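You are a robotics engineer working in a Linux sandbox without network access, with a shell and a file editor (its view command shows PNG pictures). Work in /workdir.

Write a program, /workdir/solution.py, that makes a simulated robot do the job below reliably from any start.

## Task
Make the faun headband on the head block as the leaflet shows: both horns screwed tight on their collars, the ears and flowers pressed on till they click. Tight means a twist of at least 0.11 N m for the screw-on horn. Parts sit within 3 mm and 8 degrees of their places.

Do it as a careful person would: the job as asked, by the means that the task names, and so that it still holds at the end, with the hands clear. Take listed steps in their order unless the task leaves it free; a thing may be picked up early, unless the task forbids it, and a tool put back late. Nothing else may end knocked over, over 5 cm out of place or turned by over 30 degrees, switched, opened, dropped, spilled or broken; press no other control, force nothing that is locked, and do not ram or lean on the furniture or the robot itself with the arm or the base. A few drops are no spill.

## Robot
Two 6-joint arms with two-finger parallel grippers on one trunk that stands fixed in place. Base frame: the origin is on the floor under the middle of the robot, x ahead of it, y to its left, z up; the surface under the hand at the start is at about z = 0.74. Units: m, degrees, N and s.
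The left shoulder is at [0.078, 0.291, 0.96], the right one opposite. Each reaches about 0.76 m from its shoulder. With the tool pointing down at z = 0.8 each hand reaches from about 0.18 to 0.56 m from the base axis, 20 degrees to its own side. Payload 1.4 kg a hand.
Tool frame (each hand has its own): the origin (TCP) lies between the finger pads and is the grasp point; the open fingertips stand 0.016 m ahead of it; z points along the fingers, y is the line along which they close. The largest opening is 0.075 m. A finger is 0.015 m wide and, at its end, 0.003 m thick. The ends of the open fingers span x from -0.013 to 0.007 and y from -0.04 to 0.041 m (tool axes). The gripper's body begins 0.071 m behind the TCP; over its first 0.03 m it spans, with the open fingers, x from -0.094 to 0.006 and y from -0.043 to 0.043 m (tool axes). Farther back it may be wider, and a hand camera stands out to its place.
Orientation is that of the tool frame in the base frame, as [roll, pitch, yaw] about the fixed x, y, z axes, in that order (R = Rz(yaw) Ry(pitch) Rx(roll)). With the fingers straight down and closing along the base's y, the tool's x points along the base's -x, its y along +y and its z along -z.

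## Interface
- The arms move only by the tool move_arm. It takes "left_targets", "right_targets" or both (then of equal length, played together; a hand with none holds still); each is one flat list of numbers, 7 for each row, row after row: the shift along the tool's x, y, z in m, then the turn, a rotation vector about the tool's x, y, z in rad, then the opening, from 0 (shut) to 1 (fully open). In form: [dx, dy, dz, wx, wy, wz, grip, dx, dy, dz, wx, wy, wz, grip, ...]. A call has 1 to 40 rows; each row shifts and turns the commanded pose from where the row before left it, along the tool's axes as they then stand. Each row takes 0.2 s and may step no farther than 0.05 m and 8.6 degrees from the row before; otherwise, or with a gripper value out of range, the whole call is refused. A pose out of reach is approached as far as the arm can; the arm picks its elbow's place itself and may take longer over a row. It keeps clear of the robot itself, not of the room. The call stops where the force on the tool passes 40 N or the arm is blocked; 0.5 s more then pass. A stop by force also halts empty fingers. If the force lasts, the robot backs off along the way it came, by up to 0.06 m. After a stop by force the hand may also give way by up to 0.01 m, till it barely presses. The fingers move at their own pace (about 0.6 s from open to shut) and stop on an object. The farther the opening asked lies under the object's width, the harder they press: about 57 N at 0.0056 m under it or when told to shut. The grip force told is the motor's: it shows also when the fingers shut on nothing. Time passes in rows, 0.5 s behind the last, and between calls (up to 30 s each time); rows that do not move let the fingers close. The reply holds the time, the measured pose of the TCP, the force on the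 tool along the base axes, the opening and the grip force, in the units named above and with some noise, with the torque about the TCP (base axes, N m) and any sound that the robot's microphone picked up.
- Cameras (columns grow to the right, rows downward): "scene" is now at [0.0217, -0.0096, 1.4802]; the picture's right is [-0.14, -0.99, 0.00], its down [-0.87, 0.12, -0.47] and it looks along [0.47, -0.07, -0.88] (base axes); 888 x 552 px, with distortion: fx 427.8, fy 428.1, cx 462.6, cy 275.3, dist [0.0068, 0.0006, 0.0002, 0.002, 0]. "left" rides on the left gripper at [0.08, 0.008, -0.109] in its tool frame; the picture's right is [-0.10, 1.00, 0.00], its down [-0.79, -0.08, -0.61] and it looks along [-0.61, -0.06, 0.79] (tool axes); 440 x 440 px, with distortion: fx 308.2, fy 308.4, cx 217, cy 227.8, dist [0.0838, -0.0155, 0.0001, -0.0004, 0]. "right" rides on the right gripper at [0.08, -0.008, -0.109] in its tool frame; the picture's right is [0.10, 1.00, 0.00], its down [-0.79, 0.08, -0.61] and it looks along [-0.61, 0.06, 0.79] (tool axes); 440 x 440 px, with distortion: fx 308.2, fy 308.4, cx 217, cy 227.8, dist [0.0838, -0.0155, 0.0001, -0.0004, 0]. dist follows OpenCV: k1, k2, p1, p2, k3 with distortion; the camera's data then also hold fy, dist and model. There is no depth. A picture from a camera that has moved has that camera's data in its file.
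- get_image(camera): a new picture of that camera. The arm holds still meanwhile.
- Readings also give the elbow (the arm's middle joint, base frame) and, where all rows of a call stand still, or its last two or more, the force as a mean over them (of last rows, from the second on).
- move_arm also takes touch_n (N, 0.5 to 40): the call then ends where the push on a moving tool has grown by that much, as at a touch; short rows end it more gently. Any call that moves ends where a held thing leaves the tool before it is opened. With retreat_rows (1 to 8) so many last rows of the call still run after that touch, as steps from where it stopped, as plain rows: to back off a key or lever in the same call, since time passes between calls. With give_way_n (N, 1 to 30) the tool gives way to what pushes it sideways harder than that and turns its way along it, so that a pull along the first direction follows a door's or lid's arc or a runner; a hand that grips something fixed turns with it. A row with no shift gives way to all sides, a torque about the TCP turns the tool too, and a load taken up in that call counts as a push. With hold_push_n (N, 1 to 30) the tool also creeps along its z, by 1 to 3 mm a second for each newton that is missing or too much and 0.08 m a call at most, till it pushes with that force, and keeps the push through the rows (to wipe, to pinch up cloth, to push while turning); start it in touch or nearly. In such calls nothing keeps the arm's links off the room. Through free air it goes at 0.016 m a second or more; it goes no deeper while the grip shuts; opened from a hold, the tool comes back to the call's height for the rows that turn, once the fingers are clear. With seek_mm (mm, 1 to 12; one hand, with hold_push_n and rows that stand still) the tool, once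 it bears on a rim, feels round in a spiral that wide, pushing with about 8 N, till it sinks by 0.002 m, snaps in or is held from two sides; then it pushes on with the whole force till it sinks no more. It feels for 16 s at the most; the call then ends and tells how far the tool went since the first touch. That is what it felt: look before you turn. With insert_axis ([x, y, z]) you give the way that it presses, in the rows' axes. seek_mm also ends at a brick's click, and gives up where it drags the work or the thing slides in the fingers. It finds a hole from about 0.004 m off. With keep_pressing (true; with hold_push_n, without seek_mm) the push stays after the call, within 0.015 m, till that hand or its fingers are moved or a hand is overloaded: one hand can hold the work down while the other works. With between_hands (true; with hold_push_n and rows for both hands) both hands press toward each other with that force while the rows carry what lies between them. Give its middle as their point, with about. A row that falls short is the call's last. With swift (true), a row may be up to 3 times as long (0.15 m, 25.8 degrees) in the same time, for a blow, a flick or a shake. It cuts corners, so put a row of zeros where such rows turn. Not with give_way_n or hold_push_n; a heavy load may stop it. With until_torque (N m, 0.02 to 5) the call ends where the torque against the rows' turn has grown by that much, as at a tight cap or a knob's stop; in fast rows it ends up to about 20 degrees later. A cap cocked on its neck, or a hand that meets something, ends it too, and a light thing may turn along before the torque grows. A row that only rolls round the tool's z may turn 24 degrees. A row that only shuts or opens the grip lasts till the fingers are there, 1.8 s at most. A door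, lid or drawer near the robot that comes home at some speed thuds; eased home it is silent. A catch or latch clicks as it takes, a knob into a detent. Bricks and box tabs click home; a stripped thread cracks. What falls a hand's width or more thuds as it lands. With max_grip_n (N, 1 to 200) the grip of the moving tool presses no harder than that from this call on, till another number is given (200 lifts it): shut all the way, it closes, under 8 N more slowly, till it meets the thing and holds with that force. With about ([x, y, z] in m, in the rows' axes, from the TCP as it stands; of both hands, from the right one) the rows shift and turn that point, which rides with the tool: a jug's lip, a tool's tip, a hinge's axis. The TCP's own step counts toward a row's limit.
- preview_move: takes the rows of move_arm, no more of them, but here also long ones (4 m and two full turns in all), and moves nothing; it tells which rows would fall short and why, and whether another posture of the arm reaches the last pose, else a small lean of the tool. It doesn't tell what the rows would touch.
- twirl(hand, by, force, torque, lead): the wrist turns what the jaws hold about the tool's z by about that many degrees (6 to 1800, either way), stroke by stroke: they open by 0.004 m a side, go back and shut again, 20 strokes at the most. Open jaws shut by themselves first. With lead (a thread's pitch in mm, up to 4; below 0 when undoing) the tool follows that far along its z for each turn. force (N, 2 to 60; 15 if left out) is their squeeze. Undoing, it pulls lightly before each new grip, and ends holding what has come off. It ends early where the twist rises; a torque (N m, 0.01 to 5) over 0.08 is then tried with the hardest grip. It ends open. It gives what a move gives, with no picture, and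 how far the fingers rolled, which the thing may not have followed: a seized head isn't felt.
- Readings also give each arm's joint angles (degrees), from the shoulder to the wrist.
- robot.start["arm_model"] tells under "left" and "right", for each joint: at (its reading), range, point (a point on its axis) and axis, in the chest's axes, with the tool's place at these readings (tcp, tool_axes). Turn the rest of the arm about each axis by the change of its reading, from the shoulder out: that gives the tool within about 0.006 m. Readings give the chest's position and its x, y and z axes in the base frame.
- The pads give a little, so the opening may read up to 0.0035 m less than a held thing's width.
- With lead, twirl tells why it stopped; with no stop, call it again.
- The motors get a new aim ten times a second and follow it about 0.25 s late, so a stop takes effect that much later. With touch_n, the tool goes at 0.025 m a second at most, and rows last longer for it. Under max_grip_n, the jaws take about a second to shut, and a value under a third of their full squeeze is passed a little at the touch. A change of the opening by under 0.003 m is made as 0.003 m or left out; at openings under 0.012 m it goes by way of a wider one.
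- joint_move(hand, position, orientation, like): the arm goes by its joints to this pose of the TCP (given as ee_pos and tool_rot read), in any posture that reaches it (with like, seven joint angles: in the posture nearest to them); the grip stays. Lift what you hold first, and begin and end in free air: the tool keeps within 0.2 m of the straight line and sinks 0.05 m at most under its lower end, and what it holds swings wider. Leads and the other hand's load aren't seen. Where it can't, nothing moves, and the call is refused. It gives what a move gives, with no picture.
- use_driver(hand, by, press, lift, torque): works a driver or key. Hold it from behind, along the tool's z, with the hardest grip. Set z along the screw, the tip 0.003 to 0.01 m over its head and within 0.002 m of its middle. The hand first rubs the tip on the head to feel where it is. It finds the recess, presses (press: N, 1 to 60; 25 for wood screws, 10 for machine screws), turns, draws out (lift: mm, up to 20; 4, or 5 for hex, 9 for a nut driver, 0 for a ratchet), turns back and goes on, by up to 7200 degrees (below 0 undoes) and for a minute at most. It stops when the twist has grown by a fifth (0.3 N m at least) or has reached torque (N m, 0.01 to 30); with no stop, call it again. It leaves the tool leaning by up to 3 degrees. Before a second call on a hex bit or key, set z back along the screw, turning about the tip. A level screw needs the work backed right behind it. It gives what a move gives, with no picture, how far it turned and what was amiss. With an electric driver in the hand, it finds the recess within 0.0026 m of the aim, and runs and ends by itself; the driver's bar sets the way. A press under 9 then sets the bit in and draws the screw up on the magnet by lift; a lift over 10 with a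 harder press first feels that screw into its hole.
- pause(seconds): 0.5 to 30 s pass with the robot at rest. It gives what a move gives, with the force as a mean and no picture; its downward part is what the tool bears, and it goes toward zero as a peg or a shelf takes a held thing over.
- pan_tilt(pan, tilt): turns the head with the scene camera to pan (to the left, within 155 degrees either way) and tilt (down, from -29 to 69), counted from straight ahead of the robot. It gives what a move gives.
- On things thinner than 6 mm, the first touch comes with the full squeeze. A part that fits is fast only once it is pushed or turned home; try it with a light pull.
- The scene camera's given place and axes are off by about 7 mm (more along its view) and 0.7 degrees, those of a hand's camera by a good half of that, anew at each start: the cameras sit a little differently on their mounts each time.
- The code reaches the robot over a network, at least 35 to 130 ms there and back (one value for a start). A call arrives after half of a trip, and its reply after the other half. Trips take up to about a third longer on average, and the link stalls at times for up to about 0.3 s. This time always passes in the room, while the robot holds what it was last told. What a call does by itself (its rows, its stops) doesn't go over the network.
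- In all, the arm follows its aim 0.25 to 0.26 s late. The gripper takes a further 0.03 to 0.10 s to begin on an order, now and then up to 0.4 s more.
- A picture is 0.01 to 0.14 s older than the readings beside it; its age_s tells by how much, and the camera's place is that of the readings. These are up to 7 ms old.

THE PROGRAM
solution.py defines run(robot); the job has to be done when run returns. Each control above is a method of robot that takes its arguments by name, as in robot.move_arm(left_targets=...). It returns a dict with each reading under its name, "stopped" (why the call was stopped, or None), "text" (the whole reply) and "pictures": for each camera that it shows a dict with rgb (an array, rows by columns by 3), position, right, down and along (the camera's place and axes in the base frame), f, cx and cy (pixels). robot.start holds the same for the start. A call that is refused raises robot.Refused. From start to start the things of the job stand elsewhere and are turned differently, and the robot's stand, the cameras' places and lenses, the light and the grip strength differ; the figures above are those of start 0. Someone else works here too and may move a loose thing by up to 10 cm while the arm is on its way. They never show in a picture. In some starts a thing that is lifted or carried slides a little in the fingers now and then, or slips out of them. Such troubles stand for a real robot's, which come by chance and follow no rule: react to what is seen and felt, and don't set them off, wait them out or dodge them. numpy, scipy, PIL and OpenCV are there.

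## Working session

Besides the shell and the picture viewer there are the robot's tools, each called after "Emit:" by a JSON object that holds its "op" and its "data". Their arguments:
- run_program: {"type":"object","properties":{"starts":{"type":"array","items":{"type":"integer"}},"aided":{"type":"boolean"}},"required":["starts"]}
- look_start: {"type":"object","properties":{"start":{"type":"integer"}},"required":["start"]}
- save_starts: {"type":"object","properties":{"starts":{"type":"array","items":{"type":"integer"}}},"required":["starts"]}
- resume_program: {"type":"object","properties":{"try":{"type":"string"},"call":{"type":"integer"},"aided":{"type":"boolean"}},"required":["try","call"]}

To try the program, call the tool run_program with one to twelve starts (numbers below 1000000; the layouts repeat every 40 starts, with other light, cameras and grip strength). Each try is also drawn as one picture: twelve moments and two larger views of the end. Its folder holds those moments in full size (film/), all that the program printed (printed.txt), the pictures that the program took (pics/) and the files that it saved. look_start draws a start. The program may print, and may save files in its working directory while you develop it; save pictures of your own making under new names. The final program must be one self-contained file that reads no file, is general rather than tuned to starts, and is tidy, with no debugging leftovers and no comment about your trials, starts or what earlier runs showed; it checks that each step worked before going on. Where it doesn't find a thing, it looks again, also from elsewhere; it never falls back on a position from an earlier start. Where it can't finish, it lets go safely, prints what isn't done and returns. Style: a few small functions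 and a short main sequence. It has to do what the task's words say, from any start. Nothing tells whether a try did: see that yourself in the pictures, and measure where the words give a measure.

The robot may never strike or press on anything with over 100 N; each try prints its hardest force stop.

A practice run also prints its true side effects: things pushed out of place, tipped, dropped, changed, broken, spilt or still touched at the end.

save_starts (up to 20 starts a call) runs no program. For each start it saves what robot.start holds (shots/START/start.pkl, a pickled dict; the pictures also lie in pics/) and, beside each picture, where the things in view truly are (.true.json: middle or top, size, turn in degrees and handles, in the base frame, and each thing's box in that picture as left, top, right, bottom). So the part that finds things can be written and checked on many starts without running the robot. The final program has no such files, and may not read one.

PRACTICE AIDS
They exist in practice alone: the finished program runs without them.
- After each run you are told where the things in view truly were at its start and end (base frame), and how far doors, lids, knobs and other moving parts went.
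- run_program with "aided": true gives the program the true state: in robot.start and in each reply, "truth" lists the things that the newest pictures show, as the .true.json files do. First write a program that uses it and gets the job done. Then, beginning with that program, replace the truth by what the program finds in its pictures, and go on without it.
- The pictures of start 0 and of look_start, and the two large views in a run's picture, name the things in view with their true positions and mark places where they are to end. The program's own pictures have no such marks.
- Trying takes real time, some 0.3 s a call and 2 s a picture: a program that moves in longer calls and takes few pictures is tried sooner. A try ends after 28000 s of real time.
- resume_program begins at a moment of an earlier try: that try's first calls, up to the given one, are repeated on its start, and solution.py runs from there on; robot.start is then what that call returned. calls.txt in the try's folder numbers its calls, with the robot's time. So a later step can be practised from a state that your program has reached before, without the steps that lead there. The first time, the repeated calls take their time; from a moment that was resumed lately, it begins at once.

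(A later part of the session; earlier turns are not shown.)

```bash
cd /workdir && cat src/06_vision.py src/07_arm.py
```

```text
# ---------------------------------------------------------------- seeing

def sample(image, at):
    flat = np.clip(at, -9, 9999).reshape(len(at), -1, 2).astype(np.float32)
    return cv2.remap(image, flat, None, cv2.INTER_LINEAR).reshape(at.shape[:-1] + image.shape[2:])


def likeness(tones, colour):
    mean, scatter = np.float32(COLOURS[colour])
    return 1 / (1 + (((tones - mean) / scatter) ** 2).sum(-1) ** 2 / 50)


def camera_pose(picture):
    axes = Rotation.from_matrix(np.c_[picture['right'], picture['down'], picture['along']]).as_matrix()
    return pose(axes, 1000 * np.asarray(picture['position']))


class View:
    """One picture, freed of lens distortion. It holds as long as its camera does not move."""

    def __init__(self, picture, camera):
        self.camera = camera
        self.f, self.c = np.array([picture['f'], picture.get('fy', picture['f'])]), np.array([picture['cx'], picture['cy']])
        self.size = np.array(picture['rgb'].shape[1::-1])
        K = np.r_[np.c_[np.diag(self.f), self.c], [Z]]
        at = cv2.initUndistortRectifyMap(K, np.array(picture.get('dist', np.zeros(5))), None, K, self.size, cv2.CV_32FC2)[0]
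        self.rgb = cv2.remap(np.float32(picture['rgb']), at, None, cv2.INTER_CUBIC, borderMode=cv2.BORDER_REPLICATE).clip(0, 255)
        self.valid = np.float32(((at > 3) & (at < self.size - 4)).all(-1))
        r, g, b = cv2.split(np.log(cv2.GaussianBlur(self.rgb, (0, 0), 0.8) + 8))
        self.tones = cv2.merge([(r + g + b) / 3, r - g, g - b])

    @property
    def eye(self):
        return self.camera.pose[:3, 3]

    def project(self, points):
        """Pixel and depth of points."""
        seen = apply(inverse(self.camera.pose), points)
        return seen[..., :2] / np.maximum(seen[..., 2:], 1) * self.f + self.c, seen[..., 2]

    def rays(self, pixels):
        flat = (pixels - self.c) / self.f
        return np.insert(flat, 2, 1, axis=-1) @ self.camera.pose[:3, :3].T

    def at_height(self, pixels, z):
        rays = self.rays(pixels)
        return self.eye + rays * (z - self.eye[2]) / np.minimum(rays[..., 2:], -1e-3)

    def like(self, colour):
        return likeness(self.tones - self.camera.tint, colour)

    def paint(self, solids, corner=(0, 0), size=None, scale=1.0):
        """A picture of colour numbers for (shape, pose) pairs; 0 is empty, 255 is 'none'."""
        image, patches = np.zeros((self.size if size is None else size)[::-1], np.uint8), []
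        for shape, T in solids:
            pixels, depth = self.project(apply(T, shape.points))
            pixels, first = np.int32((((pixels - corner + 0.5) * scale - 0.5) * 8).clip(-1e5, 1e5)), 0
            for colour, points in shape.pieces:
                span, first = slice(first, first + len(points)), first + len(points)
                if depth[span].min() > 5:
                    patches.append((depth[span].mean() + 1000 * (colour == 'board'), NUMBER.get(colour, 255), pixels[span]))
        for _, number, pixels in sorted(patches, key=lambda patch: -patch[0]):
            cv2.fillConvexPoly(image, cv2.convexHull(pixels), number, shift=3)
        return image

    def balance(self, solids):
        """Takes the camera's brightness and colour cast from the board."""
        board = self.tones[(self.paint(solids) == NUMBER['board']) & (self.valid > 0)]
        board = board[likeness((board - self.camera.tint + COLOURS['board'][0]) / 2, 'board') > 0.5]
        if len(board) > 3000:
            self.camera.tint = np.float32(np.median(board, axis=0) - COLOURS['board'][0])

    def search(self, shape, poses, reach, hidden):
        """Slides each pose across the picture by up to `reach` pixels: the best match, its pose and its slide."""
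        pixels = self.project(apply(np.array(poses), shape.points))[0].reshape(-1, 2).clip(-20, self.size + 20)
        extent = np.ptp(pixels, axis=0).max()
        scale = min(1.0, max(60 / (extent + 1), 0.35))
        corner, slack = pixels.min(0) - 5 / scale, int(reach * scale) + 1
        size = np.int32(np.ptp(pixels, axis=0) * scale) + 11
        grid = corner + (np.dstack(np.meshgrid(*map(np.arange, size + 2 * slack))) - slack + 0.5) / scale - 0.5
        tones, shown = sample(self.tones, grid) - self.camera.tint, sample(self.valid * ~hidden, grid)
        maps = {colour: (likeness(tones, colour) - 0.4) * shown for colour in set(shape.colours) - {'none'}}
        best = -1, poses[0], np.zeros(2)
        for T in poses:
            image = self.paint([(shape, T)], corner, size, scale)
            around = cv2.dilate(image, np.ones((9, 9))) * (cv2.dilate(image, np.ones((3, 3))) == 0)
            inside, outside = np.count_nonzero(image % 255) + 1, np.count_nonzero(around % 255) + 1
            match = sum(cv2.matchTemplate(found, np.float32((image == NUMBER[colour]) / inside - (around == NUMBER[colour]) / outside),
                                          cv2.TM_CCORR) for colour, found in maps.items())
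            _, score, _, at = cv2.minMaxLoc(match)
            if score > best[0]:
                best = score, T, (np.array(at) - slack) / scale
        return best

    def outline(self, shape, T, others):
        """The bits of edge that should show against another colour: point, pixel, outward normal, length, colour."""
        bits = shape.rim(apply(inverse(T), self.eye))
        points = apply(T, shape.middle[bits])
        pixels, depth = self.project(points)
        keep = (depth > 20) & (sample(self.valid, pixels) > 0.9)
        bits, points, pixels, depth = bits[keep], points[keep], pixels[keep], depth[keep]
        run = self.project(points + shape.run[bits] @ T[:3, :3].T)[0] - pixels
        inward = self.project(points + unit(apply(T, shape.centres[shape.piece[bits]]) - points))[0] - pixels
        normals = unit(run)[:, ::-1] * (1, -1)
        normals *= -np.sign((normals * inward).sum(1, keepdims=True))
        eye, rays = self.eye, self.rays(np.vstack([pixels - 1.2 * normals, pixels + 0.8 * normals, pixels + 2.5 * normals]))
        nearest, met = np.full(len(rays), np.inf), np.full(len(rays), '', 'U8')
        for solid, place in [(shape, T), *others]:
            far, piece = solid.hit(apply(inverse(place), eye), rays @ place[:3, :3])
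            closer = far < nearest
            nearest[closer], met[closer] = far[closer], solid.colours[piece[closer]]
        own, met = shape.colours[shape.piece[bits]], met.reshape(3, -1)
        keep = (own != 'none') & (met[0] == own) & (met[1:] != own).all(0) & (nearest.reshape(3, -1)[2] > depth - 5)
        return shape.middle[bits[keep]], pixels[keep], normals[keep], np.linalg.norm(run[keep], axis=1).clip(0, 6), own[keep]

    def edges(self, pixels, normals, colours, reach):
        """The offset of the likeliest edge along each normal, and how good it is."""
        steps = np.arange(-int(2 * reach) - 6, int(2 * reach) + 7) / 2
        at = pixels[:, None] + steps[:, None] * normals[:, None]
        change = 2 * np.linalg.norm(gaussian_filter1d(sample(self.rgb, at), 1.4, axis=1, order=1), axis=2)
        tones, like = sample(self.tones, at) - self.camera.tint, np.zeros(change.shape)
        for colour in set(colours):
            like[colours == colour] = likeness(tones[colours == colour], colour)
        here, before, after, steps = change[:, 6:-6], change[:, 5:-7], change[:, 7:-5], steps[6:-6]
        good = ((here >= before) & (here > after) & (here > 3)) * here / (here + 10) * sample(self.valid, at[:, 6:-6])
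        good = good * (0.05 + like[:, 2:-10]) * (1.2 - like[:, 11:-1]) * np.exp(-0.85 * (steps / reach) ** 2)
        best = np.arange(len(good)), good.argmax(1)
        fine = (before - after)[best] / np.minimum((before + after - 2 * here)[best], -1e-6) / 4
        return np.where(good[best] > 0, steps[best[1]] + fine, 0), good[best]

    def fit(self, thing, others, least=0.4):
        """Pulls a thing's outline onto the picture and keeps the result if that share of it is met.

        Returns the share, or None where too little of the thing is in sight.
        """
        belief = thing.belief
        start, step = belief.states(), np.zeros(len(belief.cov))
        reach = share = None
        while reach is None or reach > 1.5:
            points, pixels, normals, lengths, colours = self.outline(thing.shape, thing.pose, others)
            if lengths.sum() < 25:
                belief.correct(start, 0 * step)
                return share and 0.0
            relative, slope = inverse(self.camera.pose) @ thing.pose, thing.slope_from(self.camera)
            seen = apply(relative, points)
            pull = np.c_[normals * self.f, -(normals * self.f * seen[:, :2]).sum(1) / seen[:, 2]] / seen[:, 2:] @ relative[:3, :3]
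            rows = np.c_[np.cross(points, pull), pull]
            if reach is None:
                reach = 3 + 3 * np.sqrt(((rows @ (slope @ belief.cov @ slope.T)) * rows).sum(1).mean())
            if reach > 16:
                offsets = normals @ self.search(thing.shape, [thing.pose], reach, self.covered(others, thing))[2]
                trust, reach = lengths / lengths.sum(), 16
            else:
                offsets, good = self.edges(pixels, normals, colours, max(reach, 2.5))
                trust = good * lengths / (1 + (4 * offsets / max(reach, 2.5)) ** 2) / max(reach, 2.5)
                share = lengths @ ((good > 0.1) & (abs(offsets) < 1.2)) / lengths.sum()
                reach *= 0.75
            weight, drive = rows.T @ (rows * trust[:, None]), rows.T @ (trust * offsets)
            damping = np.linalg.inv(np.eye(6) + weight @ self.flaw(points, relative))
            weight = damping @ weight
            step = belief.gain(slope, weight) @ (damping @ drive + weight @ slope @ step)
            belief.correct(start, step)
        if share < least:
            belief.correct(start, 0 * step)
        else:
            belief.narrow(slope, weight)
        return share

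    def flaw(self, points, relative):
        """The doubt that stays in any fit, since models and edges are slightly off."""
        middle = points.mean(0)
        ray = apply(relative, middle) @ relative[:3, :3]
        far, size = np.linalg.norm(ray), np.linalg.norm(points.std(0))
        blur = np.hypot(0.12, 0.2 * far / self.f[0])
        doubt = spread(np.degrees(blur / size), blur) + block_diag(np.zeros((3, 3)), np.outer(ray, ray) * (1.5 * blur / size) ** 2)
        return adjoint(shift(middle)) @ doubt @ adjoint(shift(middle)).T

    def covered(self, others, thing):
        """The pixels taken by other solids, as far as they may lie in front of the thing."""
        far = np.linalg.norm(thing.centre - self.eye)
        nearer = [(shape, T) for shape, T in others if shape is not BOARD and np.linalg.norm(apply(T, shape.centre) - self.eye) < far]
        return self.paint(nearer) > 0


# ---------------------------------------------------------------- one arm

FULL_OPENING = 75.0
STIFFNESS = 1000 * np.array([68, 68, 68, 9, 9, 9.0])
# How far a joint lags its command: friction, friction under load, sag under load, constant.
LAG = np.radians([(0.42, 0.33, 0.3, 0.52, 0.55, 0.62), (0, 0.62, 0.62, 0.3, 0.3, 0), [0] * 6, [0] * 6]).T
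# How far a joint may be off its reading: constant, two waves, flex under load, two kinds of play, local rest.
SKEW = np.radians(np.outer([2.2, 1.5, 1.5, 0.6, 0.2, 0.1, 0.13], np.ones(6)))
JOINT_SETS = np.array(list(itertools.product((0, 1), repeat=6)))


class Arm(Frame):
    """An arm as a frame at its tool. Joint angles are true ones; only `read` and `aim` are the motors'."""

    def __init__(self, robot, belief, side):
        self.robot, self.name, self.sign = robot, side, 1 if side == 'left' else -1
        joints = robot.start['arm_model'][side]['point']
        self.base = 1000 * (np.r_[joints[0][:2], joints[1][2]] + robot.start['chest position'])
        super().__init__(belief, None, np.zeros(SKEW.shape), np.diag(SKEW.ravel() ** 2))
        self.other, self.heading, self.grip, self.heard = None, np.zeros(6), 1.0, ''
        self.lag_weight, self.lag_sum = np.tile(np.eye(4), (6, 1, 1)), LAG.copy()
        self.read = self.angles(robot.start)
        self.take_readings(robot.start)
        self.aim = chain(self.base, self.read)[0]
        self.camera = Camera(belief, self, inverse(self.aim) @ camera_pose(robot.start['pictures'][side]), spread(0.3, 3), side)

    def angles(self, reply):
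        """The joint readings, refined by the finer reading of the tool's position."""
        flip = -self.sign
        q = np.radians(np.delete(reply[self.name + '_joint angles'], 2) - (0, 0, 0, 0, 90, 0)) * (flip, 1, 1, 1, flip, flip)
        at = chain(self.base, q)[0][:3, 3]
        J = jacobian(self.base, q, at)[3:]
        return q + J.T @ np.linalg.solve(J @ J.T + 150 ** 2 * np.eye(3), 1000 * np.array(reply[self.name + '_ee_pos']) - at)

    def take_readings(self, reply):
        before, self.read = self.read, self.angles(reply)
        travel = np.degrees(self.read - before)
        self.heading = np.clip(self.heading + travel * 8, -1, 1)
        self.opening = 1000 * max(reply[self.name + '_width'], 0)
        self.shape = hand_shape(round(self.opening * 4) / 4)
        kept = np.ones(SKEW.shape)
        kept[-1] = np.exp(-np.linalg.norm(travel) / 25)
        self.state = self.state * kept
        slope = np.eye(kept.size, len(self.belief.cov), self.span.start) * kept.reshape(-1, 1)
        self.belief.restate(self.span, slope, np.diag((SKEW ** 2 * (1 - kept ** 2)).ravel()))
        self.terms = self.skew_terms(self.read, self.heading)
        self.correct(self.state, np.zeros(SKEW.size))

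    def skew_terms(self, read, heading):
        loads, away = load(self.base, read), read - np.radians([0, 35, 90, 30, 0, 0])
        borne = np.tanh(loads / 0.1)
        return np.array([np.ones(6), np.sin(away), np.cos(away) - 1, loads, borne, heading * (1 - abs(borne)), np.ones(6)])

    def correct(self, state, step):
        self.state = state + step.reshape(SKEW.shape)
        self.q = self.read + (self.state * self.terms).sum(0)
        self.tool, self.joints, _ = chain(self.base, self.q)

    @property
    def pose(self):
        return self.tool

    def slope(self):
        J = np.kron(np.eye(2), self.tool[:3, :3].T) @ jacobian(self.base, self.q, self.tool[:3, 3])
        slope = np.zeros((6, len(self.belief.cov)))
        slope[:, self.span] = (J[:, None] * self.terms).reshape(6, -1)
        return slope

    def links(self):
        across = spin(2, self.q[0])[:, 1]
        return [(shape, pose(np.c_[np.cross(across, unit(b - a)), across, unit(b - a)], a))
                for shape, a, b in zip(LINKS, self.joints[1:], self.joints[2:])]

    def lag_terms(self, read, heading):
        loads = load(self.base, read)
        return np.array([heading, heading * abs(loads), loads, np.ones(6)]).T

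    def command(self, q, heading=np.zeros(6), effort=0):
        """The aim that takes joints which move in these directions to q, and has them exert these torques there."""
        read = q
        for _ in range(3):
            read = q - (self.state * self.skew_terms(read, np.where(heading, heading, self.heading))).sum(0)
        lag = np.linalg.solve(self.lag_weight, self.lag_sum[..., None])[..., 0]
        return read + (lag * self.lag_terms(read, heading)).sum(1) + effort / STIFFNESS

    def effort(self, at, force=(0, 0, 0), torque=(0, 0, 0)):
        return jacobian(self.base, self.q, at).T @ np.r_[torque, force]

    def call(self, control, **arguments):
        reply = control(**arguments)
        self.heard += ' '.join(line for line in reply['text'].lower().splitlines() if 'sound' in line)
        for arm in (self, self.other):
            arm.take_readings(reply)
        return reply

    def take_aim(self):
        """Makes the commanded pose known again, by commanding the present one."""
        self.aim = chain(self.base, self.read)[0]
        self.call(self.robot.joint_move, hand=self.name, position=(self.aim[:3, 3] / 1000).tolist(),
                  orientation=Rotation.from_matrix(self.aim[:3, :3]).as_euler('xyz', degrees=True).tolist())

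    def send(self, aims, **options):
        rows = []
        for aim in aims:
            last = posture(self.base, self.aim)
            jump = to_twist(inverse(self.aim) @ chain(self.base, aim)[0])
            count = int(max(np.linalg.norm(jump[:3]) / 0.14, np.linalg.norm(jump[3:]) / 45)) + 1
            for T in chain(self.base, np.linspace(last, aim, count + 1)[1:])[0]:
                step, self.aim = to_twist(inverse(self.aim) @ T), T
                rows.append([*step[3:] / 1000, *step[:3], self.grip])
        for k in range(0, len(rows), 40):
            reply = self.call(self.robot.move_arm, **{self.name + '_targets': np.ravel(rows[k:k + 40]).tolist()}, **options)
            if reply['stopped']:
                self.take_aim()
                raise Trouble(f"the {self.name} arm was stopped: {reply['stopped']}")

    def follow(self, path, pace=1.0, efforts=None):
        """Moves through these postures with soft start and stop, leading each joint by its friction."""
        path = np.vstack([self.q, path])
        tools = chain(self.base, path)[0]
        jumps = [to_twist(inverse(a) @ b) for a, b in zip(tools, tools[1:])]
        done = np.cumsum([0] + [max(np.linalg.norm(j[:3]) / 0.12, np.linalg.norm(j[3:]) / 35, 1e-6) / pace for j in jumps])
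        speed = np.convolve(np.ones(int(done[-1]) + 1), np.ones(3))
        marks = np.r_[0, np.cumsum(speed)] * done[-1] / speed.sum()
        steps = np.array([np.interp(marks, done, joint) for joint in path.T]).T
        headings = np.tanh(np.degrees(np.diff(steps, axis=0)) / 0.03)
        aims = [self.command(q, heading, efforts(q) if efforts else 0) for q, heading in zip(steps[1:], headings)]
        self.send([*aims, aims[-1], self.command(path[-1])])
        moved = (abs(headings[-1]) > 0.95) & (np.degrees(abs(path[-1] - path[0])) > 1.5) & (efforts is None)
        terms = self.lag_terms(self.read, headings[-1]) * moved[:, None]
        self.lag_weight += terms[:, :, None] * terms[:, None]
        self.lag_sum += terms * np.clip(aims[-1] - self.read, -0.035, 0.035)[:, None]

    def line(self, target, pace=0.3):
        """Moves the tool straight to a pose."""
        way = to_twist(inverse(self.pose) @ target)
        path = posture(self.base, np.array([self.pose @ from_twist(way * share) for share in np.linspace(0.2, 1, 5)]))
        if not self.reaches(path, 0.5).all():
            raise Trouble(f'the {self.name} arm cannot reach that far')
        self.follow(path, pace)

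    def reaches(self, q, margin=4.0):
        return room(q - self.state[0] - self.state[1] * np.sin(q - np.radians([0, 35, 90, 30, 0, 0]))) > margin

    def settle(self, target, point=(0, 0, 0), mm=(0.6, 0.6, 1.2), degrees=1.2, tries=10):
        """Nudges as few joints as possible against their friction till a point of the tool is in its place."""
        scale, extra = 1 / np.sqrt(np.diag(spread(degrees, mm))), np.zeros((3, 6))
        for _ in range(tries):
            at = apply(self.pose, point)
            miss = scale * np.r_[to_twist(target @ inverse(self.pose))[:3], apply(target, point) - at]
            if abs(miss).max() < 1:
                return True
            J = scale[:, None] * jacobian(self.base, self.q, at) * JOINT_SETS[:, None]
            moves = np.linalg.solve(J.mT @ J + 300 * np.eye(6), J.mT @ miss[:, None])
            left = (((J @ moves)[..., 0] - miss) ** 2).sum(1) + (J ** 2).sum((1, 2)) * np.radians(0.1) ** 2
            move, before = moves[1:][left[1:].argmin(), :, 0], self.q
            heading = np.sign(move).astype(int)
            push = self.command(before + move, heading) + heading * extra[heading, range(6)]
            self.send([push] * 3 + [self.command(before + move)])
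            short = (move - (self.q - before)) * heading
            extra[heading, range(6)] += np.where(short > 0.7 * abs(move), np.radians(0.2), 0.3 * short)
        return False

    def push(self, at, force=(0, 0, 0), torque=(0, 0, 0), rows=5):
        """Builds up a force and a torque at a point through the joints' springs, holds them and lets go again."""
        effort, q = self.effort(at, force, torque), self.q
        self.send([self.command(q, effort=effort * share) for share in [*np.linspace(0, 1, rows + 1)[1:], 1]])
        q = np.linspace(q, self.q - 0.12 * effort / STIFFNESS, 4)
        self.send([self.command(q[k], effort=effort * (3 - k) / 3) for k in (1, 2, 3)])

    def fingers(self, opening, force=40):
        self.grip = float(np.clip(opening / FULL_OPENING, 0, 1))
        self.call(self.robot.move_arm, **{self.name + '_targets': [0.0] * 6 + [self.grip]}, max_grip_n=force)
```

```bash
cd /workdir && cat src/08_parts.py src/09_space.py src/10_bench.py
```

```text
# ---------------------------------------------------------------- the parts and how they may be held

PAD = np.array([0.5, 0, 7.0])
NEVER = np.inf
Grasps = namedtuple('Grasps', 'tools widths risks fitting')


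def pinches(at, closings, width, risk=0.0, fitting=0.0):
    """Tool poses in a part's frame that pinch it at a point, coming from all sides, with the cost of using them."""
    found = []
    for y in unit(closings):
        z = unit(np.cross(y, np.cross(y, Z if abs(y[2]) < 0.99 else X)))
        for degrees in range(0, 360, 15):
            T = pose(np.c_[np.cross(y, z), y, z], at) @ turn(Y, degrees) @ shift(-PAD)
            found.append((T, width, risk, fitting))
    return found


def all_round(step):
    return spin(2, np.radians(range(0, 360, step)))[..., 0]


class Kind:
    """What parts of one sort share. `downs` are the directions that may face the table, the usual ones first."""

    def __init__(self, shape, colour, downs, grasps, turns=False, squeeze=30):
        self.shape, self.colour, self.downs, self.turns, self.squeeze = shape, colour, unit(downs), turns, squeeze
        grasps, tree = Grasps(*map(np.array, zip(*grasps))), cKDTree(shape.skin)
        balls = apply(grasps.tools, hand_balls(grasps.widths + 3))
        free = (tree.query(balls, distance_upper_bound=50)[0] - HAND_BALLS[:, 3]).min(1) > -1
        self.grasps = Grasps(*(column[free] for column in grasps))

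    def lying(self, down, at, step=15):
        """Poses in which the part rests with its middle over a point of a surface."""
        T = pose(Rotation.align_vectors([-Z], [down])[0].as_matrix()) @ shift(-self.shape.centre)
        T = shift(-Z * apply(T, self.shape.points)[:, 2].min()) @ T
        yaws = [0] if self.turns and abs(down[2]) > 0.99 else range(0, 360, step)
        return [shift(at) @ turn(Z, yaw) @ T for yaw in yaws]


def tilted(*degrees):
    return [(np.sin(a), 0, -np.cos(a)) for a in np.radians(degrees)]


def band_kind():
    grasps = [g for at in (STUD, STUD * MIRROR) for g in pinches(at + 10 * Z, all_round(20), 6)]
    return Kind(BAND, 'brown', tilted(0, 90, -68), grasps, squeeze=57)


def horn_kind():
    return Kind(HORN, 'root', all_round(45) + 0.18 * Z, pinches(14 * Z, all_round(15), 32))


def ear_kind(side):
    middle, across = apply(LEAF, 25 * Z) * (1, side, 1), LEAF[:3, 1] * (1, side, 1)
    grasps = (pinches(11 * Z, [X, -X], 17) + pinches(11 * Z, [Z, -Z], 22, 1, NEVER)
              + pinches(middle, [X, -X], 11, 1, 4) + pinches(middle, [across, -across], 37, 0, 4))
    return Kind(ear_shape(side), 'ear', [-X, X], grasps)


def flower_kind(colour, bloom):
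    grasps = pinches(19 * Z, all_round(15), 27) + pinches(4 * Z, all_round(30), 13, 1, NEVER)
    return Kind(flower_shape(colour, bloom), colour, tilted(0, 63, 90, 137, 180), grasps, turns=True)


class Part(Frame):
    """A part, and its seat in the frame of what it is fitted to. `stem` is the height of the pin that it goes on."""

    def __init__(self, belief, name, kind, seat, stem):
        super().__init__(belief, None, np.eye(4), spread(0, 0), kind.shape)
        self.name, self.kind, self.seat, self.stem = name, kind, shift(seat), stem
        self.found = self.fitted = False


def leaflet(belief):
    """The parts in the order of the leaflet."""
    collar, horn = Kind(COLLAR, 'moss', tilted(0, 180), pinches(7.5 * Z, all_round(15), 40), turns=True), horn_kind()
    pink, daisy = flower_kind('pink', ROSE), flower_kind('white', DAISY)
    steps = [('headband', band_kind(), REST * Z, 30)]
    for name, kinds, seat, stem in [('collar', [collar] * 2, STUD, 18.8), ('horn', [horn] * 2, STUD + COLLAR_THICK * Z, 9.4),
                                    ('ear', [ear_kind(1), ear_kind(-1)], EAR_PEG, 11),
                                    ('pink rose', [pink] * 2, VINE[2], 8.2), ('daisy', [daisy] * 2, VINE[1], 8.2)]:
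        steps += [('left ' + name, kinds[0], seat, stem), ('right ' + name, kinds[1], seat * MIRROR, stem)]
    steps += [('sunflower', flower_kind('yellow', DAISY), CROWN, 8.2), ('red rose', flower_kind('red', ROSE), VINE[0], 8.2)]
    return [Part(belief, *step) for step in steps]


# ---------------------------------------------------------------- keeping clear

def finger_balls():
    """Balls that fill the finger on the tool's +y side: centre, radius and the side that it opens to."""
    for z, pitch in ((11, 4), (7, 4), (3, 5), (-2, 5), (-8, 6), (-15, 8), (-24, 10), (-35, 14), (-49, 18), (-65, 20)):
        far, inner, outer = (np.interp(z, FINGER[:, 0], column) for column in FINGER.T[1:])
        half = (outer - inner) / 2
        for x in np.linspace(far + half * 0.6, 7 - half * 0.6, int((7 - far - half) / pitch) + 2):
            yield x, inner + half, z, half * 1.2 + 0.2, 1


HAND_BALLS = np.array([*finger_balls(), *(np.array([*finger_balls()]) * (1, -1, 1, 1, -1)),
                       *[(x, y, -77, 24, 0) for x in (-78, -44, -8) for y in (-32, 0, 32)],
                       (-44, 0, -110, 42, 0), (-44, 0, -145, 46, 0), (-44, 0, -180, 48, 0),
                       (20, 0, -120, 22, 0), (50, 0, -120, 22, 0), (88, 0, -122, 34, 0)])


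def hand_balls(opening):
    return HAND_BALLS[:, :3] + np.multiply.outer(opening, HAND_BALLS[:, 4:] * Y / 2)


def downward(yaw, tilt, roll=0):
    """The tool pointing down, tilted forward, turned about the vertical, and rolled about the fingers."""
    return turn(Z, yaw) @ turn(Y, 180 - tilt) @ turn(Z, roll)


class Space:
    """Tells how far an arm and what it carries stay from the table, the things on it and what stands around it."""

    def __init__(self, board, solids):
        self.to_board = inverse(board)
        self.tree = cKDTree(np.vstack([apply(T, (STAND if shape is BOARD else shape).skin) for shape, T in solids]))

    def gap(self, centres, radii, enough):
        x, y, z = np.moveaxis(apply(self.to_board, centres), -1, 0)
        off_board = np.maximum(abs(x) - BOARD_HALF[0], abs(y) - BOARD_HALF[1])
        table = np.minimum(z + BOARD_THICK, np.hypot(z.clip(0), off_board.clip(0)))
        leaflet_ = np.maximum.reduce([190 + 0.4 * z - x, abs(y) - 270, z - 280])
        neighbours = np.maximum.reduce([np.hypot((490 + y).clip(0), (40 - x).clip(0)), z - 125])
        trunk = np.linalg.norm(centres[..., :2], axis=-1) - 70
        gaps = (np.minimum.reduce([table, leaflet_, neighbours, trunk]) - radii).min(-1).clip(None, enough)
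        open_ = gaps > -3
        for low, high in ((-9, 5), (5, 25), (25, 60)):
            some = (radii > low) & (radii <= high)
            if some.any() and open_.any():
                far = self.tree.query(centres[open_][:, some], distance_upper_bound=radii[some].max() + enough)[0]
                gaps[open_] = np.minimum(gaps[open_], (far - radii[some]).min(-1))
                open_ = gaps > -3
        return gaps

    def clearance(self, arm, q, opening, carried=np.zeros((0, 3)), enough=8.0):
        """For each posture the least gap, as far as it is under `enough`."""
        tools, joints, _ = chain(arm.base, q)
        limbs = [joints[:, k] + (joints[:, k + 1] - joints[:, k]) * share for k, share in
                 ((1, 0.5), (1, 0.75), (2, 0), (2, 0.25), (2, 0.5), (2, 0.75), (3, 0), (3, 0.6))]
        centres = np.concatenate([apply(tools, hand_balls(opening)), np.stack(limbs, 1), apply(tools, carried)], 1)
        return self.gap(centres, np.r_[HAND_BALLS[:, 3], [50] * len(limbs), [0] * len(carried)], enough)

    def route(self, arm, goal, carried):
        """Postures that lead to the goal: straight if that is clear, else over points drawn higher and higher up."""
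        dice, ends = np.random.default_rng(0), np.array([arm.q, goal])
        slack = self.clearance(arm, ends, arm.opening, carried, 25)
        for boldness in np.linspace(0, 1, 120) ** 0.7:
            middle = ends + (ends[::-1] - ends) * dice.uniform(0, 0.4, (2, 1)) * dice.integers(2)
            middle += np.radians(boldness * dice.normal((0, -28, 0, 0, 0, 0), (12, 10, 18, 18, 12, 12), (2, 6)))
            corners = np.vstack([ends[0], middle.clip(LIMITS[:, 0] + 0.12, LIMITS[:, 1] - 0.12), ends[1]])
            path = np.vstack([np.linspace(a, b, int(np.degrees(abs(b - a)) @ (4, 4, 3, 2, 2, 1) / 12) + 2)[1:]
                              for a, b in zip(corners, corners[1:])])
            tips = apply(chain(arm.base, np.vstack([ends, path]))[0], HAND_BALLS[[0, -1, -4], :3])
            from_ends = np.linalg.norm(tips[2:, None] - tips[:2], axis=-1).min(-1)
            wanted = np.minimum((slack - 1.5 + 0.15 * from_ends).min(1), 22)
            if (self.clearance(arm, path, arm.opening, carried, 25) >= wanted).all():
                return path
        raise Trouble(f'the {self.name} arm finds no clear way')


# ---------------------------------------------------------------- looking and getting about

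GAZES = np.array([downward(yaw, tilt, roll) for yaw in range(-120, 121, 15) for tilt in range(-30, 61, 15)
                  for roll in (-35, 0, 35)])


class Bench:
    """Both arms, the cameras and all that is known of the things in front of them."""

    def __init__(self, robot):
        self.robot, self.belief = robot, Belief()
        self.arms = [Arm(robot, self.belief, side) for side in ('left', 'right')]
        self.arms[0].other, self.arms[1].other = self.arms[::-1]
        self.scene = Camera(self.belief, None, np.eye(4), spread(0.6, 7), 'scene')
        self.board = Frame(self.belief, None, shift((430, 0, 749)), spread(0, 0), BOARD)
        self.parts = leaflet(self.belief)
        self.band = self.parts[0]

    def solids(self, *without):
        things = [self.board, *self.arms, *(part for part in self.parts if part.found)]
        links = [link for arm in self.arms if arm not in without for link in arm.links()]
        return [(thing.shape, thing.pose) for thing in things if thing not in without] + links

    def space(self, *without):
        return Space(self.board.pose, self.solids(*without))

    def held(self, arm):
        return next((part for part in self.parts if part.parent is arm), None)

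    def ground(self, at):
        """The point of the board or the table under a point."""
        x, y, _ = apply(inverse(self.board.pose), at)
        return apply(self.board.pose, (x, y, 0 if (np.abs((x, y)) < BOARD_HALF).all() else -BOARD_THICK))

    def go(self, arm, target):
        """Takes the tool to a pose by a clear way, with the other arm parked if it is in the way."""
        part = self.held(arm)
        carried = apply(part.state, part.shape.skin[::len(part.shape.skin) // 150 + 1]) if part else np.zeros((0, 3))
        goal = posture(arm.base, target)
        crowded = Space(self.board.pose @ shift(-500 * Z), [(arm.other.shape, arm.other.pose), *arm.other.links()])
        if not self.held(arm.other) and crowded.clearance(arm, np.linspace(arm.q, goal, 8)[1:], arm.opening, carried, 15).min() < 15:
            self.park(arm.other)
        arm.follow(self.space(arm, part).route(arm, goal, carried), 0.7 if part else 1.0)

    def park(self, arm):
        goal = np.radians([55 * arm.sign, 0, 90, 75, 0, 0])
        if abs(goal - arm.q).max() > 0.1:
            arm.follow(self.space(arm).route(arm, goal, np.zeros((0, 3))))

    def picture(self, camera):
        return self.robot.get_image(camera=camera.name)['pictures'][camera.name]

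    def look(self, camera):
        """Takes a picture and fits all that it shows. The view's `shares` tell how well each thing was met."""
        view = View(self.picture(camera), camera)
        view.balance(self.solids())
        near = [part for part in self.parts if part.found and (camera is self.scene or np.linalg.norm(part.centre - view.eye) < 400)]
        view.shares = {}
        for thing in [self.board, *sorted(near, key=lambda part: not part.fitted)]:
            if thing.parent is self.board and not thing.fitted:
                thing.loosen(1, 0.3)
            view.shares[thing] = view.fit(thing, self.solids(thing))
        return view

    def viewpoint(self, arm, target, known=(), distance=(190, 240, 300), subject=None):
        """The cheapest tool pose with a free sight of a point, from another side than the `known` eyes."""
        tools = np.concatenate([shift(target) @ GAZES @ shift(-apply(arm.camera.state, (0, -0.2 * far, far))) for far in distance])
        q = posture(arm.base, tools)
        tools, q = tools[arm.reaches(q, 8)], q[arm.reaches(q, 8)]
        rays = apply(tools, arm.camera.state[:3, 3]) - target
        cost = np.linalg.norm(rays, axis=1) / 40 + np.linalg.norm(q - arm.q, axis=1)
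        for eye in known:
            cost += 10 * (unit(rays) @ unit(eye - target)) ** 4
        space, solids = self.space(arm), self.solids(arm, subject)
        for k in np.argsort(cost):
            eye, sight = target + rays[k], np.r_[np.eye(3), -np.eye(3)] * 6 - rays[k]
            if space.clearance(arm, q[k:k + 1], FULL_OPENING, enough=25)[0] >= 25:
                first = np.min([shape.hit(apply(inverse(T), eye), sight @ T[:3, :3])[0] for shape, T in solids], axis=0)
                if (first > 0.93).sum() >= 5:
                    return cost[k], tools[k]
        return NEVER, None

    def peer(self, target, known=(), arms=None, **options):
        """Looks at a point with the hand that suits best."""
        choices = [(*self.viewpoint(arm, target, known, **options), arm) for arm in arms or self.arms if not self.held(arm)]
        cost, tool, arm = min(choices, key=lambda choice: choice[0])
        if cost == NEVER:
            raise Trouble('no hand has a free sight')
        arm.grip = 1.0
        self.go(arm, tool)
        return self.look(arm.camera)

    def blobs(self, view, colour, allowed, size, count):
        """The pixels around which a colour is densest."""
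        density = cv2.GaussianBlur(np.float32(view.like(colour) * allowed), (0, 0), size / 3)
        for _ in range(count):
            _, peak, _, pixel = cv2.minMaxLoc(density)
            if peak > 0.03:
                cv2.circle(density, pixel, int(1.5 * size), 0, -1)
                yield np.array(pixel, float)

    def spot(self, view, part, near=None, radius=170):
        """Searches a picture for a loose part, anywhere on the table or near a point."""
        grid = view.at_height(np.dstack(np.meshgrid(*map(np.arange, view.size))), self.board.pose[2, 3] + 15)
        x, y, _ = np.moveaxis(apply(inverse(self.board.pose), grid), -1, 0)
        allowed = (abs(y) < 530) & (x > -250) & (x < np.where(abs(y) < 250, 180, 250) + 70 * (part is self.band))
        if near is not None:
            allowed &= np.linalg.norm((grid - near)[..., :2], axis=-1) < radius
        painted = view.paint(self.solids(part))
        taken = (painted > 0) & (painted != NUMBER['board'])
        hidden = taken & (painted != NUMBER['peg']) & (part is not self.band)
        zoom = view.f[0] / np.linalg.norm(view.eye - (self.board.centre if near is None else near))
        finds = []
        for pixel in self.blobs(view, part.kind.colour, allowed & ~taken, min(part.shape.radius, 35) * zoom, 5):
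            at = self.ground(view.at_height(pixel, self.board.pose[2, 3] + (70 if part is self.band else 12)))
            for rank, down in enumerate(part.kind.downs):
                score, T, slide = view.search(part.shape, part.kind.lying(down, at), (0.7 * part.shape.radius + 5) * zoom, hidden)
                centre = apply(T, part.shape.centre)
                moved = view.at_height(view.project(centre)[0] + slide, centre[2])
                finds.append((score - 0.04 * (rank > 0 and part.shape is not HORN), shift(moved - centre) @ T))
        for score, T in sorted(finds, key=lambda find: -find[0])[:3]:
            if score > 0.2:
                part.put(self.board, T, (5, 5, 8) if part is self.band else 10, 2.5)
                if (view.fit(part, self.solids(part)) or 0) >= 0.4:
                    part.found = True
                    return True
        part.found = False
        return False

    def find_board(self):
        """Finds the head block, and with it the board, in the head camera's picture."""
        for tilt in (56, 48, 64):
            self.robot.pan_tilt(pan=0, tilt=tilt)
            picture = self.picture(self.scene)
            self.scene.state = camera_pose(picture)
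            view, height = View(picture, self.scene), self.board.pose[2, 3]
            grid = view.at_height(np.dstack(np.meshgrid(*map(np.arange, view.size))), height + 90)
            ahead = (abs(grid[..., :2] - (450, 0)) < 300).all(-1)
            starts = [view.at_height(pixel, height + 90) - 90 * Z for pixel in self.blobs(view, 'head', ahead, 50, 4)]
            for _, T, slide in sorted((view.search(STAND, [shift(at)], 50, ~ahead & ahead) for at in starts), key=lambda find: -find[0]):
                centre = apply(T, STAND.centre)
                moved = view.at_height(view.project(centre)[0] + slide, centre[2])
                self.board.put(None, shift(moved - centre) @ T, (0.1, 0.1, 1.5), (8, 8, 2))
                view.balance(self.solids())
                if (view.fit(self.board, self.solids(self.board)) or 0) >= 0.4:
                    return view
        raise Trouble('the head block is not in sight')

    def find_parts(self, view):
        for colour in ('moss', 'red', 'pink', 'white', 'brown', 'root', 'yellow', 'ear'):
            for part in self.parts:
                if part.kind.colour == colour and not part.found:
                    self.spot(view, part)

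    def calibrate(self, arm):
        """Learns where the camera sits on the hand, then how far the joints are off, from views of the board."""
        for opening in (15, FULL_OPENING):
            arm.fingers(opening)
            View(self.picture(arm.camera), arm.camera).fit(arm, [])
        eyes = []
        for x, y, distance in ((0, 0, 400), (0, 60, 360), (0, 0, 300), (-60, 300, 300), (60, 220, 300), (0, 40, 260), (0, 0, 260)):
            target = apply(self.board.pose, (x, y * arm.sign, 170 if y < 100 else 30))
            eyes.append(self.peer(target, eyes[-2:], [arm], distance=[distance]).eye)
        self.park(arm)

    def survey(self):
        for arm in self.arms:
            arm.take_aim()
            arm.follow([np.r_[arm.q[0], np.radians([0, 90, 75]), arm.q[4:]]])
            self.park(arm)
        self.find_parts(self.find_board())
        for arm in self.arms:
            self.calibrate(arm)
```

```bash
cd /workdir && cat devtail.py t1.py mk.sh ed.py om.py off1.py truth.py
```

```text
# ================================================================ development only
import pickle as _pk, time as _time, os as _os, traceback as _tb, zlib as _zl
np.set_printoptions(precision=2, suppress=True, linewidth=200)
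class DEV: t=0; calls=0; pics=0; log=None; rec=None; bench=None; t0=_time.time(); truth=None; out='.'
def say(*a):
    if DEV.log is None: DEV.log=open(DEV.out+'/log.txt','w')
    print(f'[{DEV.t:6.1f} c{DEV.calls}]',*[round(float(x),2) if isinstance(x,(float,np.floating)) else x for x in a],file=DEV.log,flush=True)
def nm(x): return getattr(x,'name','board')
class Spy:
    def __init__(s,robot): s.r=robot; s.start=robot.start; s.Refused=robot.Refused; DEV.rec=open('rec.pkl','wb'); _pk.dump(robot.start,DEV.rec)
    def __getattr__(s,name):
        def f(**kw):
            DEV.calls+=1
            try: r=getattr(s.r,name)(**kw)
            except s.Refused as e: say('REFUSED',name,e); _pk.dump((name,kw,str(e)),DEV.rec); raise
            DEV.t=r.get('t',DEV.t); _pk.dump((name,kw,r),DEV.rec); DEV.rec.flush()
            if name=='get_image': DEV.pics+=1; DEV.truth=r.get('truth')
            else:
                odd=[l for l in r['text'].splitlines() if not l.startswith(('t:','left_','right_','chest','head pan','right joints allow'))]
                if odd or r['stopped']: say('  TEXT',name,r['stopped'],odd)
            return r
        return f
def overlay(b,v,sc=2):
    im=cv2.resize((255*(v.rgb[:,:,::-1]/255)**0.75).astype(np.uint8),None,fx=sc,fy=sc,interpolation=cv2.INTER_CUBIC)
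    for t in [b.board,*b.arms,*[p for p in b.parts if p.found]]:
        _,uv,n,ln,_=v.outline(t.shape,t.pose,b.solids(t)); sh=getattr(v,'shares',{}).get(t,1)
        for p,nn,l in zip(uv,n,ln):
            d=nn[::-1]*[1,-1]*min(l,4)/4
            cv2.line(im,tuple(((p-d+.5)*sc*16-8).astype(int)),tuple(((p+d+.5)*sc*16-8).astype(int)),(255,255,0) if sh is None or sh>=.4 else (0,0,255),1,cv2.LINE_AA,4)
    return np.ascontiguousarray(im if v.camera is b.scene else im[::-1,::-1])
def snap(b,v,tag=''):
    cv2.imwrite(f'{DEV.out}/o{DEV.pics:03d}{tag}.jpg',overlay(b,v),[1,85])
def wrap(cls,name,after=None,before=None):
    old=getattr(cls,name)
    def new(s,*a,**k):
        m=before(s,*a,**k) if before else None
        r=old(s,*a,**k)
        if after: after(s,r,m,*a,**k)
        return r
    setattr(cls,name,new)
def tw(T): t=to_twist(T); return np.r_[np.degrees(t[:3]),t[3:]].round(1)
def _look(s,v,m,cam,*a,**k):
    say(f' pic{DEV.pics}',cam.name,'fix',tw(inverse(m)@inverse(s.board.pose)@(cam.parent or cam).pose),' '.join(f'{nm(t).replace("left ","L").replace("right ","R")}:{x:.2f}' for t,x in v.shares.items() if x is not None)); snap(s,v)
wrap(Bench,'look',_look,lambda s,cam,*a,**k:inverse(s.board.pose)@(cam.parent or cam).pose)
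wrap(Bench,'spot',lambda s,r,m,v,p,*a,**k:(say(' spot',p.name,r,p.centre.round(),'tilt',angle(p.pose[:3,2],Z).round()),v.camera is s.scene or snap(s,v,'s')))
wrap(Bench,'find_parts',lambda s,r,m,v:snap(s,v,'f'))
def _settle(s,r,m,T,point=(0,0,0),*a,**k): say('  settle',s.name,r,DEV.calls-m,apply(T,point)-apply(s.pose,point),tw(T@inverse(s.pose))[:3])
wrap(Arm,'settle',_settle,lambda *a,**k:DEV.calls)
def save(b,tag):
    fr=b.belief.frames; skip=('belief','robot','shape','kind','other','camera','span')
    _pk.dump((b.belief.cov,[{k:(fr.index(v) if k=='parent' and v else v) for k,v in f.__dict__.items() if k not in skip} for f in fr]),open(f'{DEV.out}/ck{DEV.calls}.pkl','wb')); say('CHECKPOINT',tag)
def restore(b,path):
    b.belief.cov,ds=_pk.load(open(path,'rb')); fr=b.belief.frames
    for f,d in zip(fr,ds):
        f.__dict__.update(d); f.parent=None if d['parent'] is None else fr[d['parent']]
    for a in b.arms: a.shape=hand_shape(round(a.opening*4)/4)
NAMES={'headband':'vine headband','collar':'moss collar','horn':'screw-on horn','left ear':'left faun ear','right ear':'right faun ear','pink rose':'pink rose','daisy':'white daisy','sunflower':'yellow sunflower','red rose':'red rose'}
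def tname(p): return [v for k,v in NAMES.items() if p.name.endswith(k)][0]
def seeded(b,v,things):
    things=[t for t in things if 'centre' in t]
    h=[t for t in things if t['name'] in('head block','headband board')]
    M=b.board.pose@shift(-1e3*np.r_[h[0]['centre'][:2],.749]) if h else np.eye(4)
    for p in b.parts:
        c=[t for t in things if t['name']==tname(p)]
        if c: things=[t for t in things if t['centre']!=c[0]['centre']]; b.spot(v,p,apply(M,1e3*np.array(c[0]['centre'])),120 if p is b.band else 30)
def _fp(s,v): seeded(s,v,DEV.truth+s.robot.start['truth']); snap(s,v,'f')
Bench.find_parts=_fp
def run(robot):
    b=Bench(Spy(robot))
    try:
        b.survey()
        for a in b.arms: say(a.name,np.degrees(a.state),tw(a.camera.state),a.camera.tint)
        for p in b.parts:
            if p.found:
                eyes=[]
                for k in range(2):
                    try: eyes.append(b.peer(p.centre,eyes,subject=p,**({'distance':[300]} if p is b.band else {})).eye)
                    except Trouble as e: say('TROUBLE',p.name,e)
        for a in b.arms: say(a.name,np.degrees(a.state),tw(a.camera.state),a.camera.tint)
        say('board',tw(b.board.pose))
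        for p in b.parts: say('END',p.name,p.found,p.centre.round(1),angle(p.pose[:3,2],Z).round())
        save(b,'end')
    except Exception: say(_tb.format_exc()); print(_tb.format_exc())
    print('real',_time.time()-DEV.t0,'cpu',_time.process_time())
cd /workdir; cat src/*.py devtail.py $1 > solution.py
import glob
def sub(f,a,b):
    f=glob.glob('/workdir/src/%s*'%f)[0] if f[:2].isdigit() else '/workdir/'+f
    s=open(f).read(); assert s.count(a)==1,(f,s.count(a),a); open(f,'w').write(s.replace(a,b))
def between(f,a,b,new):
    f=glob.glob('/workdir/src/%s*'%f)[0] if f[:2].isdigit() else '/workdir/'+f
    s=open(f).read(); assert s.count(a)==1,(f,s.count(a),a); i=s.index(a); j=s.index(b,i+1) if b else len(s); open(f,'w').write(s[:i]+new+s[j:])
import sys,cv2,glob,os,numpy as np
from mont import mont
# om.py run cols size ids ; CROP=x,y,half in the 880 px picture
d=sorted(glob.glob('/workdir/runs/%s*'%sys.argv[1]),key=len)[0] if sys.argv[1]!='v' else '/workdir/v'; cols=int(sys.argv[2]); n=int(sys.argv[3]); ims=[]
for a in sys.argv[4:]:
    a,*c=a.split(':'); c=c[0] if c else os.environ.get('CROP')
    lo,hi=a.split('-') if '-' in a else (a,a)
    for k in range(int(lo),int(hi)+1):
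        for f in sorted(glob.glob(f'{d}/o{k:03d}*.jpg')):
            i=cv2.imread(f)
            if c: x,y,h=map(int,c.split(',')); i=np.pad(i,((h,h),(h,h),(0,0)))[y:y+2*h,x:x+2*h]
            s=n/max(i.shape[:2]); i=cv2.resize(i,None,fx=s,fy=s,interpolation=cv2.INTER_AREA if s<1 else cv2.INTER_CUBIC)
            cv2.putText(i,os.path.basename(f)[1:-4],(4,16),0,0.55,(0,0,255),2); ims.append(i)
mont(ims,cols)
import glob,pickle,sys,time
t0=time.time()
exec(''.join(open(f).read() for f in sorted(glob.glob('src/*.py')))+open('devtail.py').read())
from truth import truth
DEV.out='v'
class Fake:
    def __init__(s,n): s.start=pickle.load(open(f'shots/{n}/start.pkl','rb'))
    def pan_tilt(s,**k): pass
    def get_image(s,camera): return s.start
print('load',time.time()-t0,len(HAND_BALLS))
for n in map(int,sys.argv[1:]):
    t0=time.time(); b=Bench(Fake(n)); print('init',time.time()-t0,[len(p.kind.grasps.tools) for p in b.parts]); DEV.pics=n
    v=b.find_board(); print(time.time()-t0,tw(b.board.pose),b.scene.tint); b.find_parts(v); print(time.time()-t0)
import json,pickle
def truth(s):
    T={}
    for c in ['scene','left','right']:
        for t in json.load(open(f'/workdir/shots/{s}/pics/000_{c}.true.json'))['things']:
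            T[(t['name'],tuple(t.get('centre',t.get('top',[]))))]=t
    return list(T.values())
```

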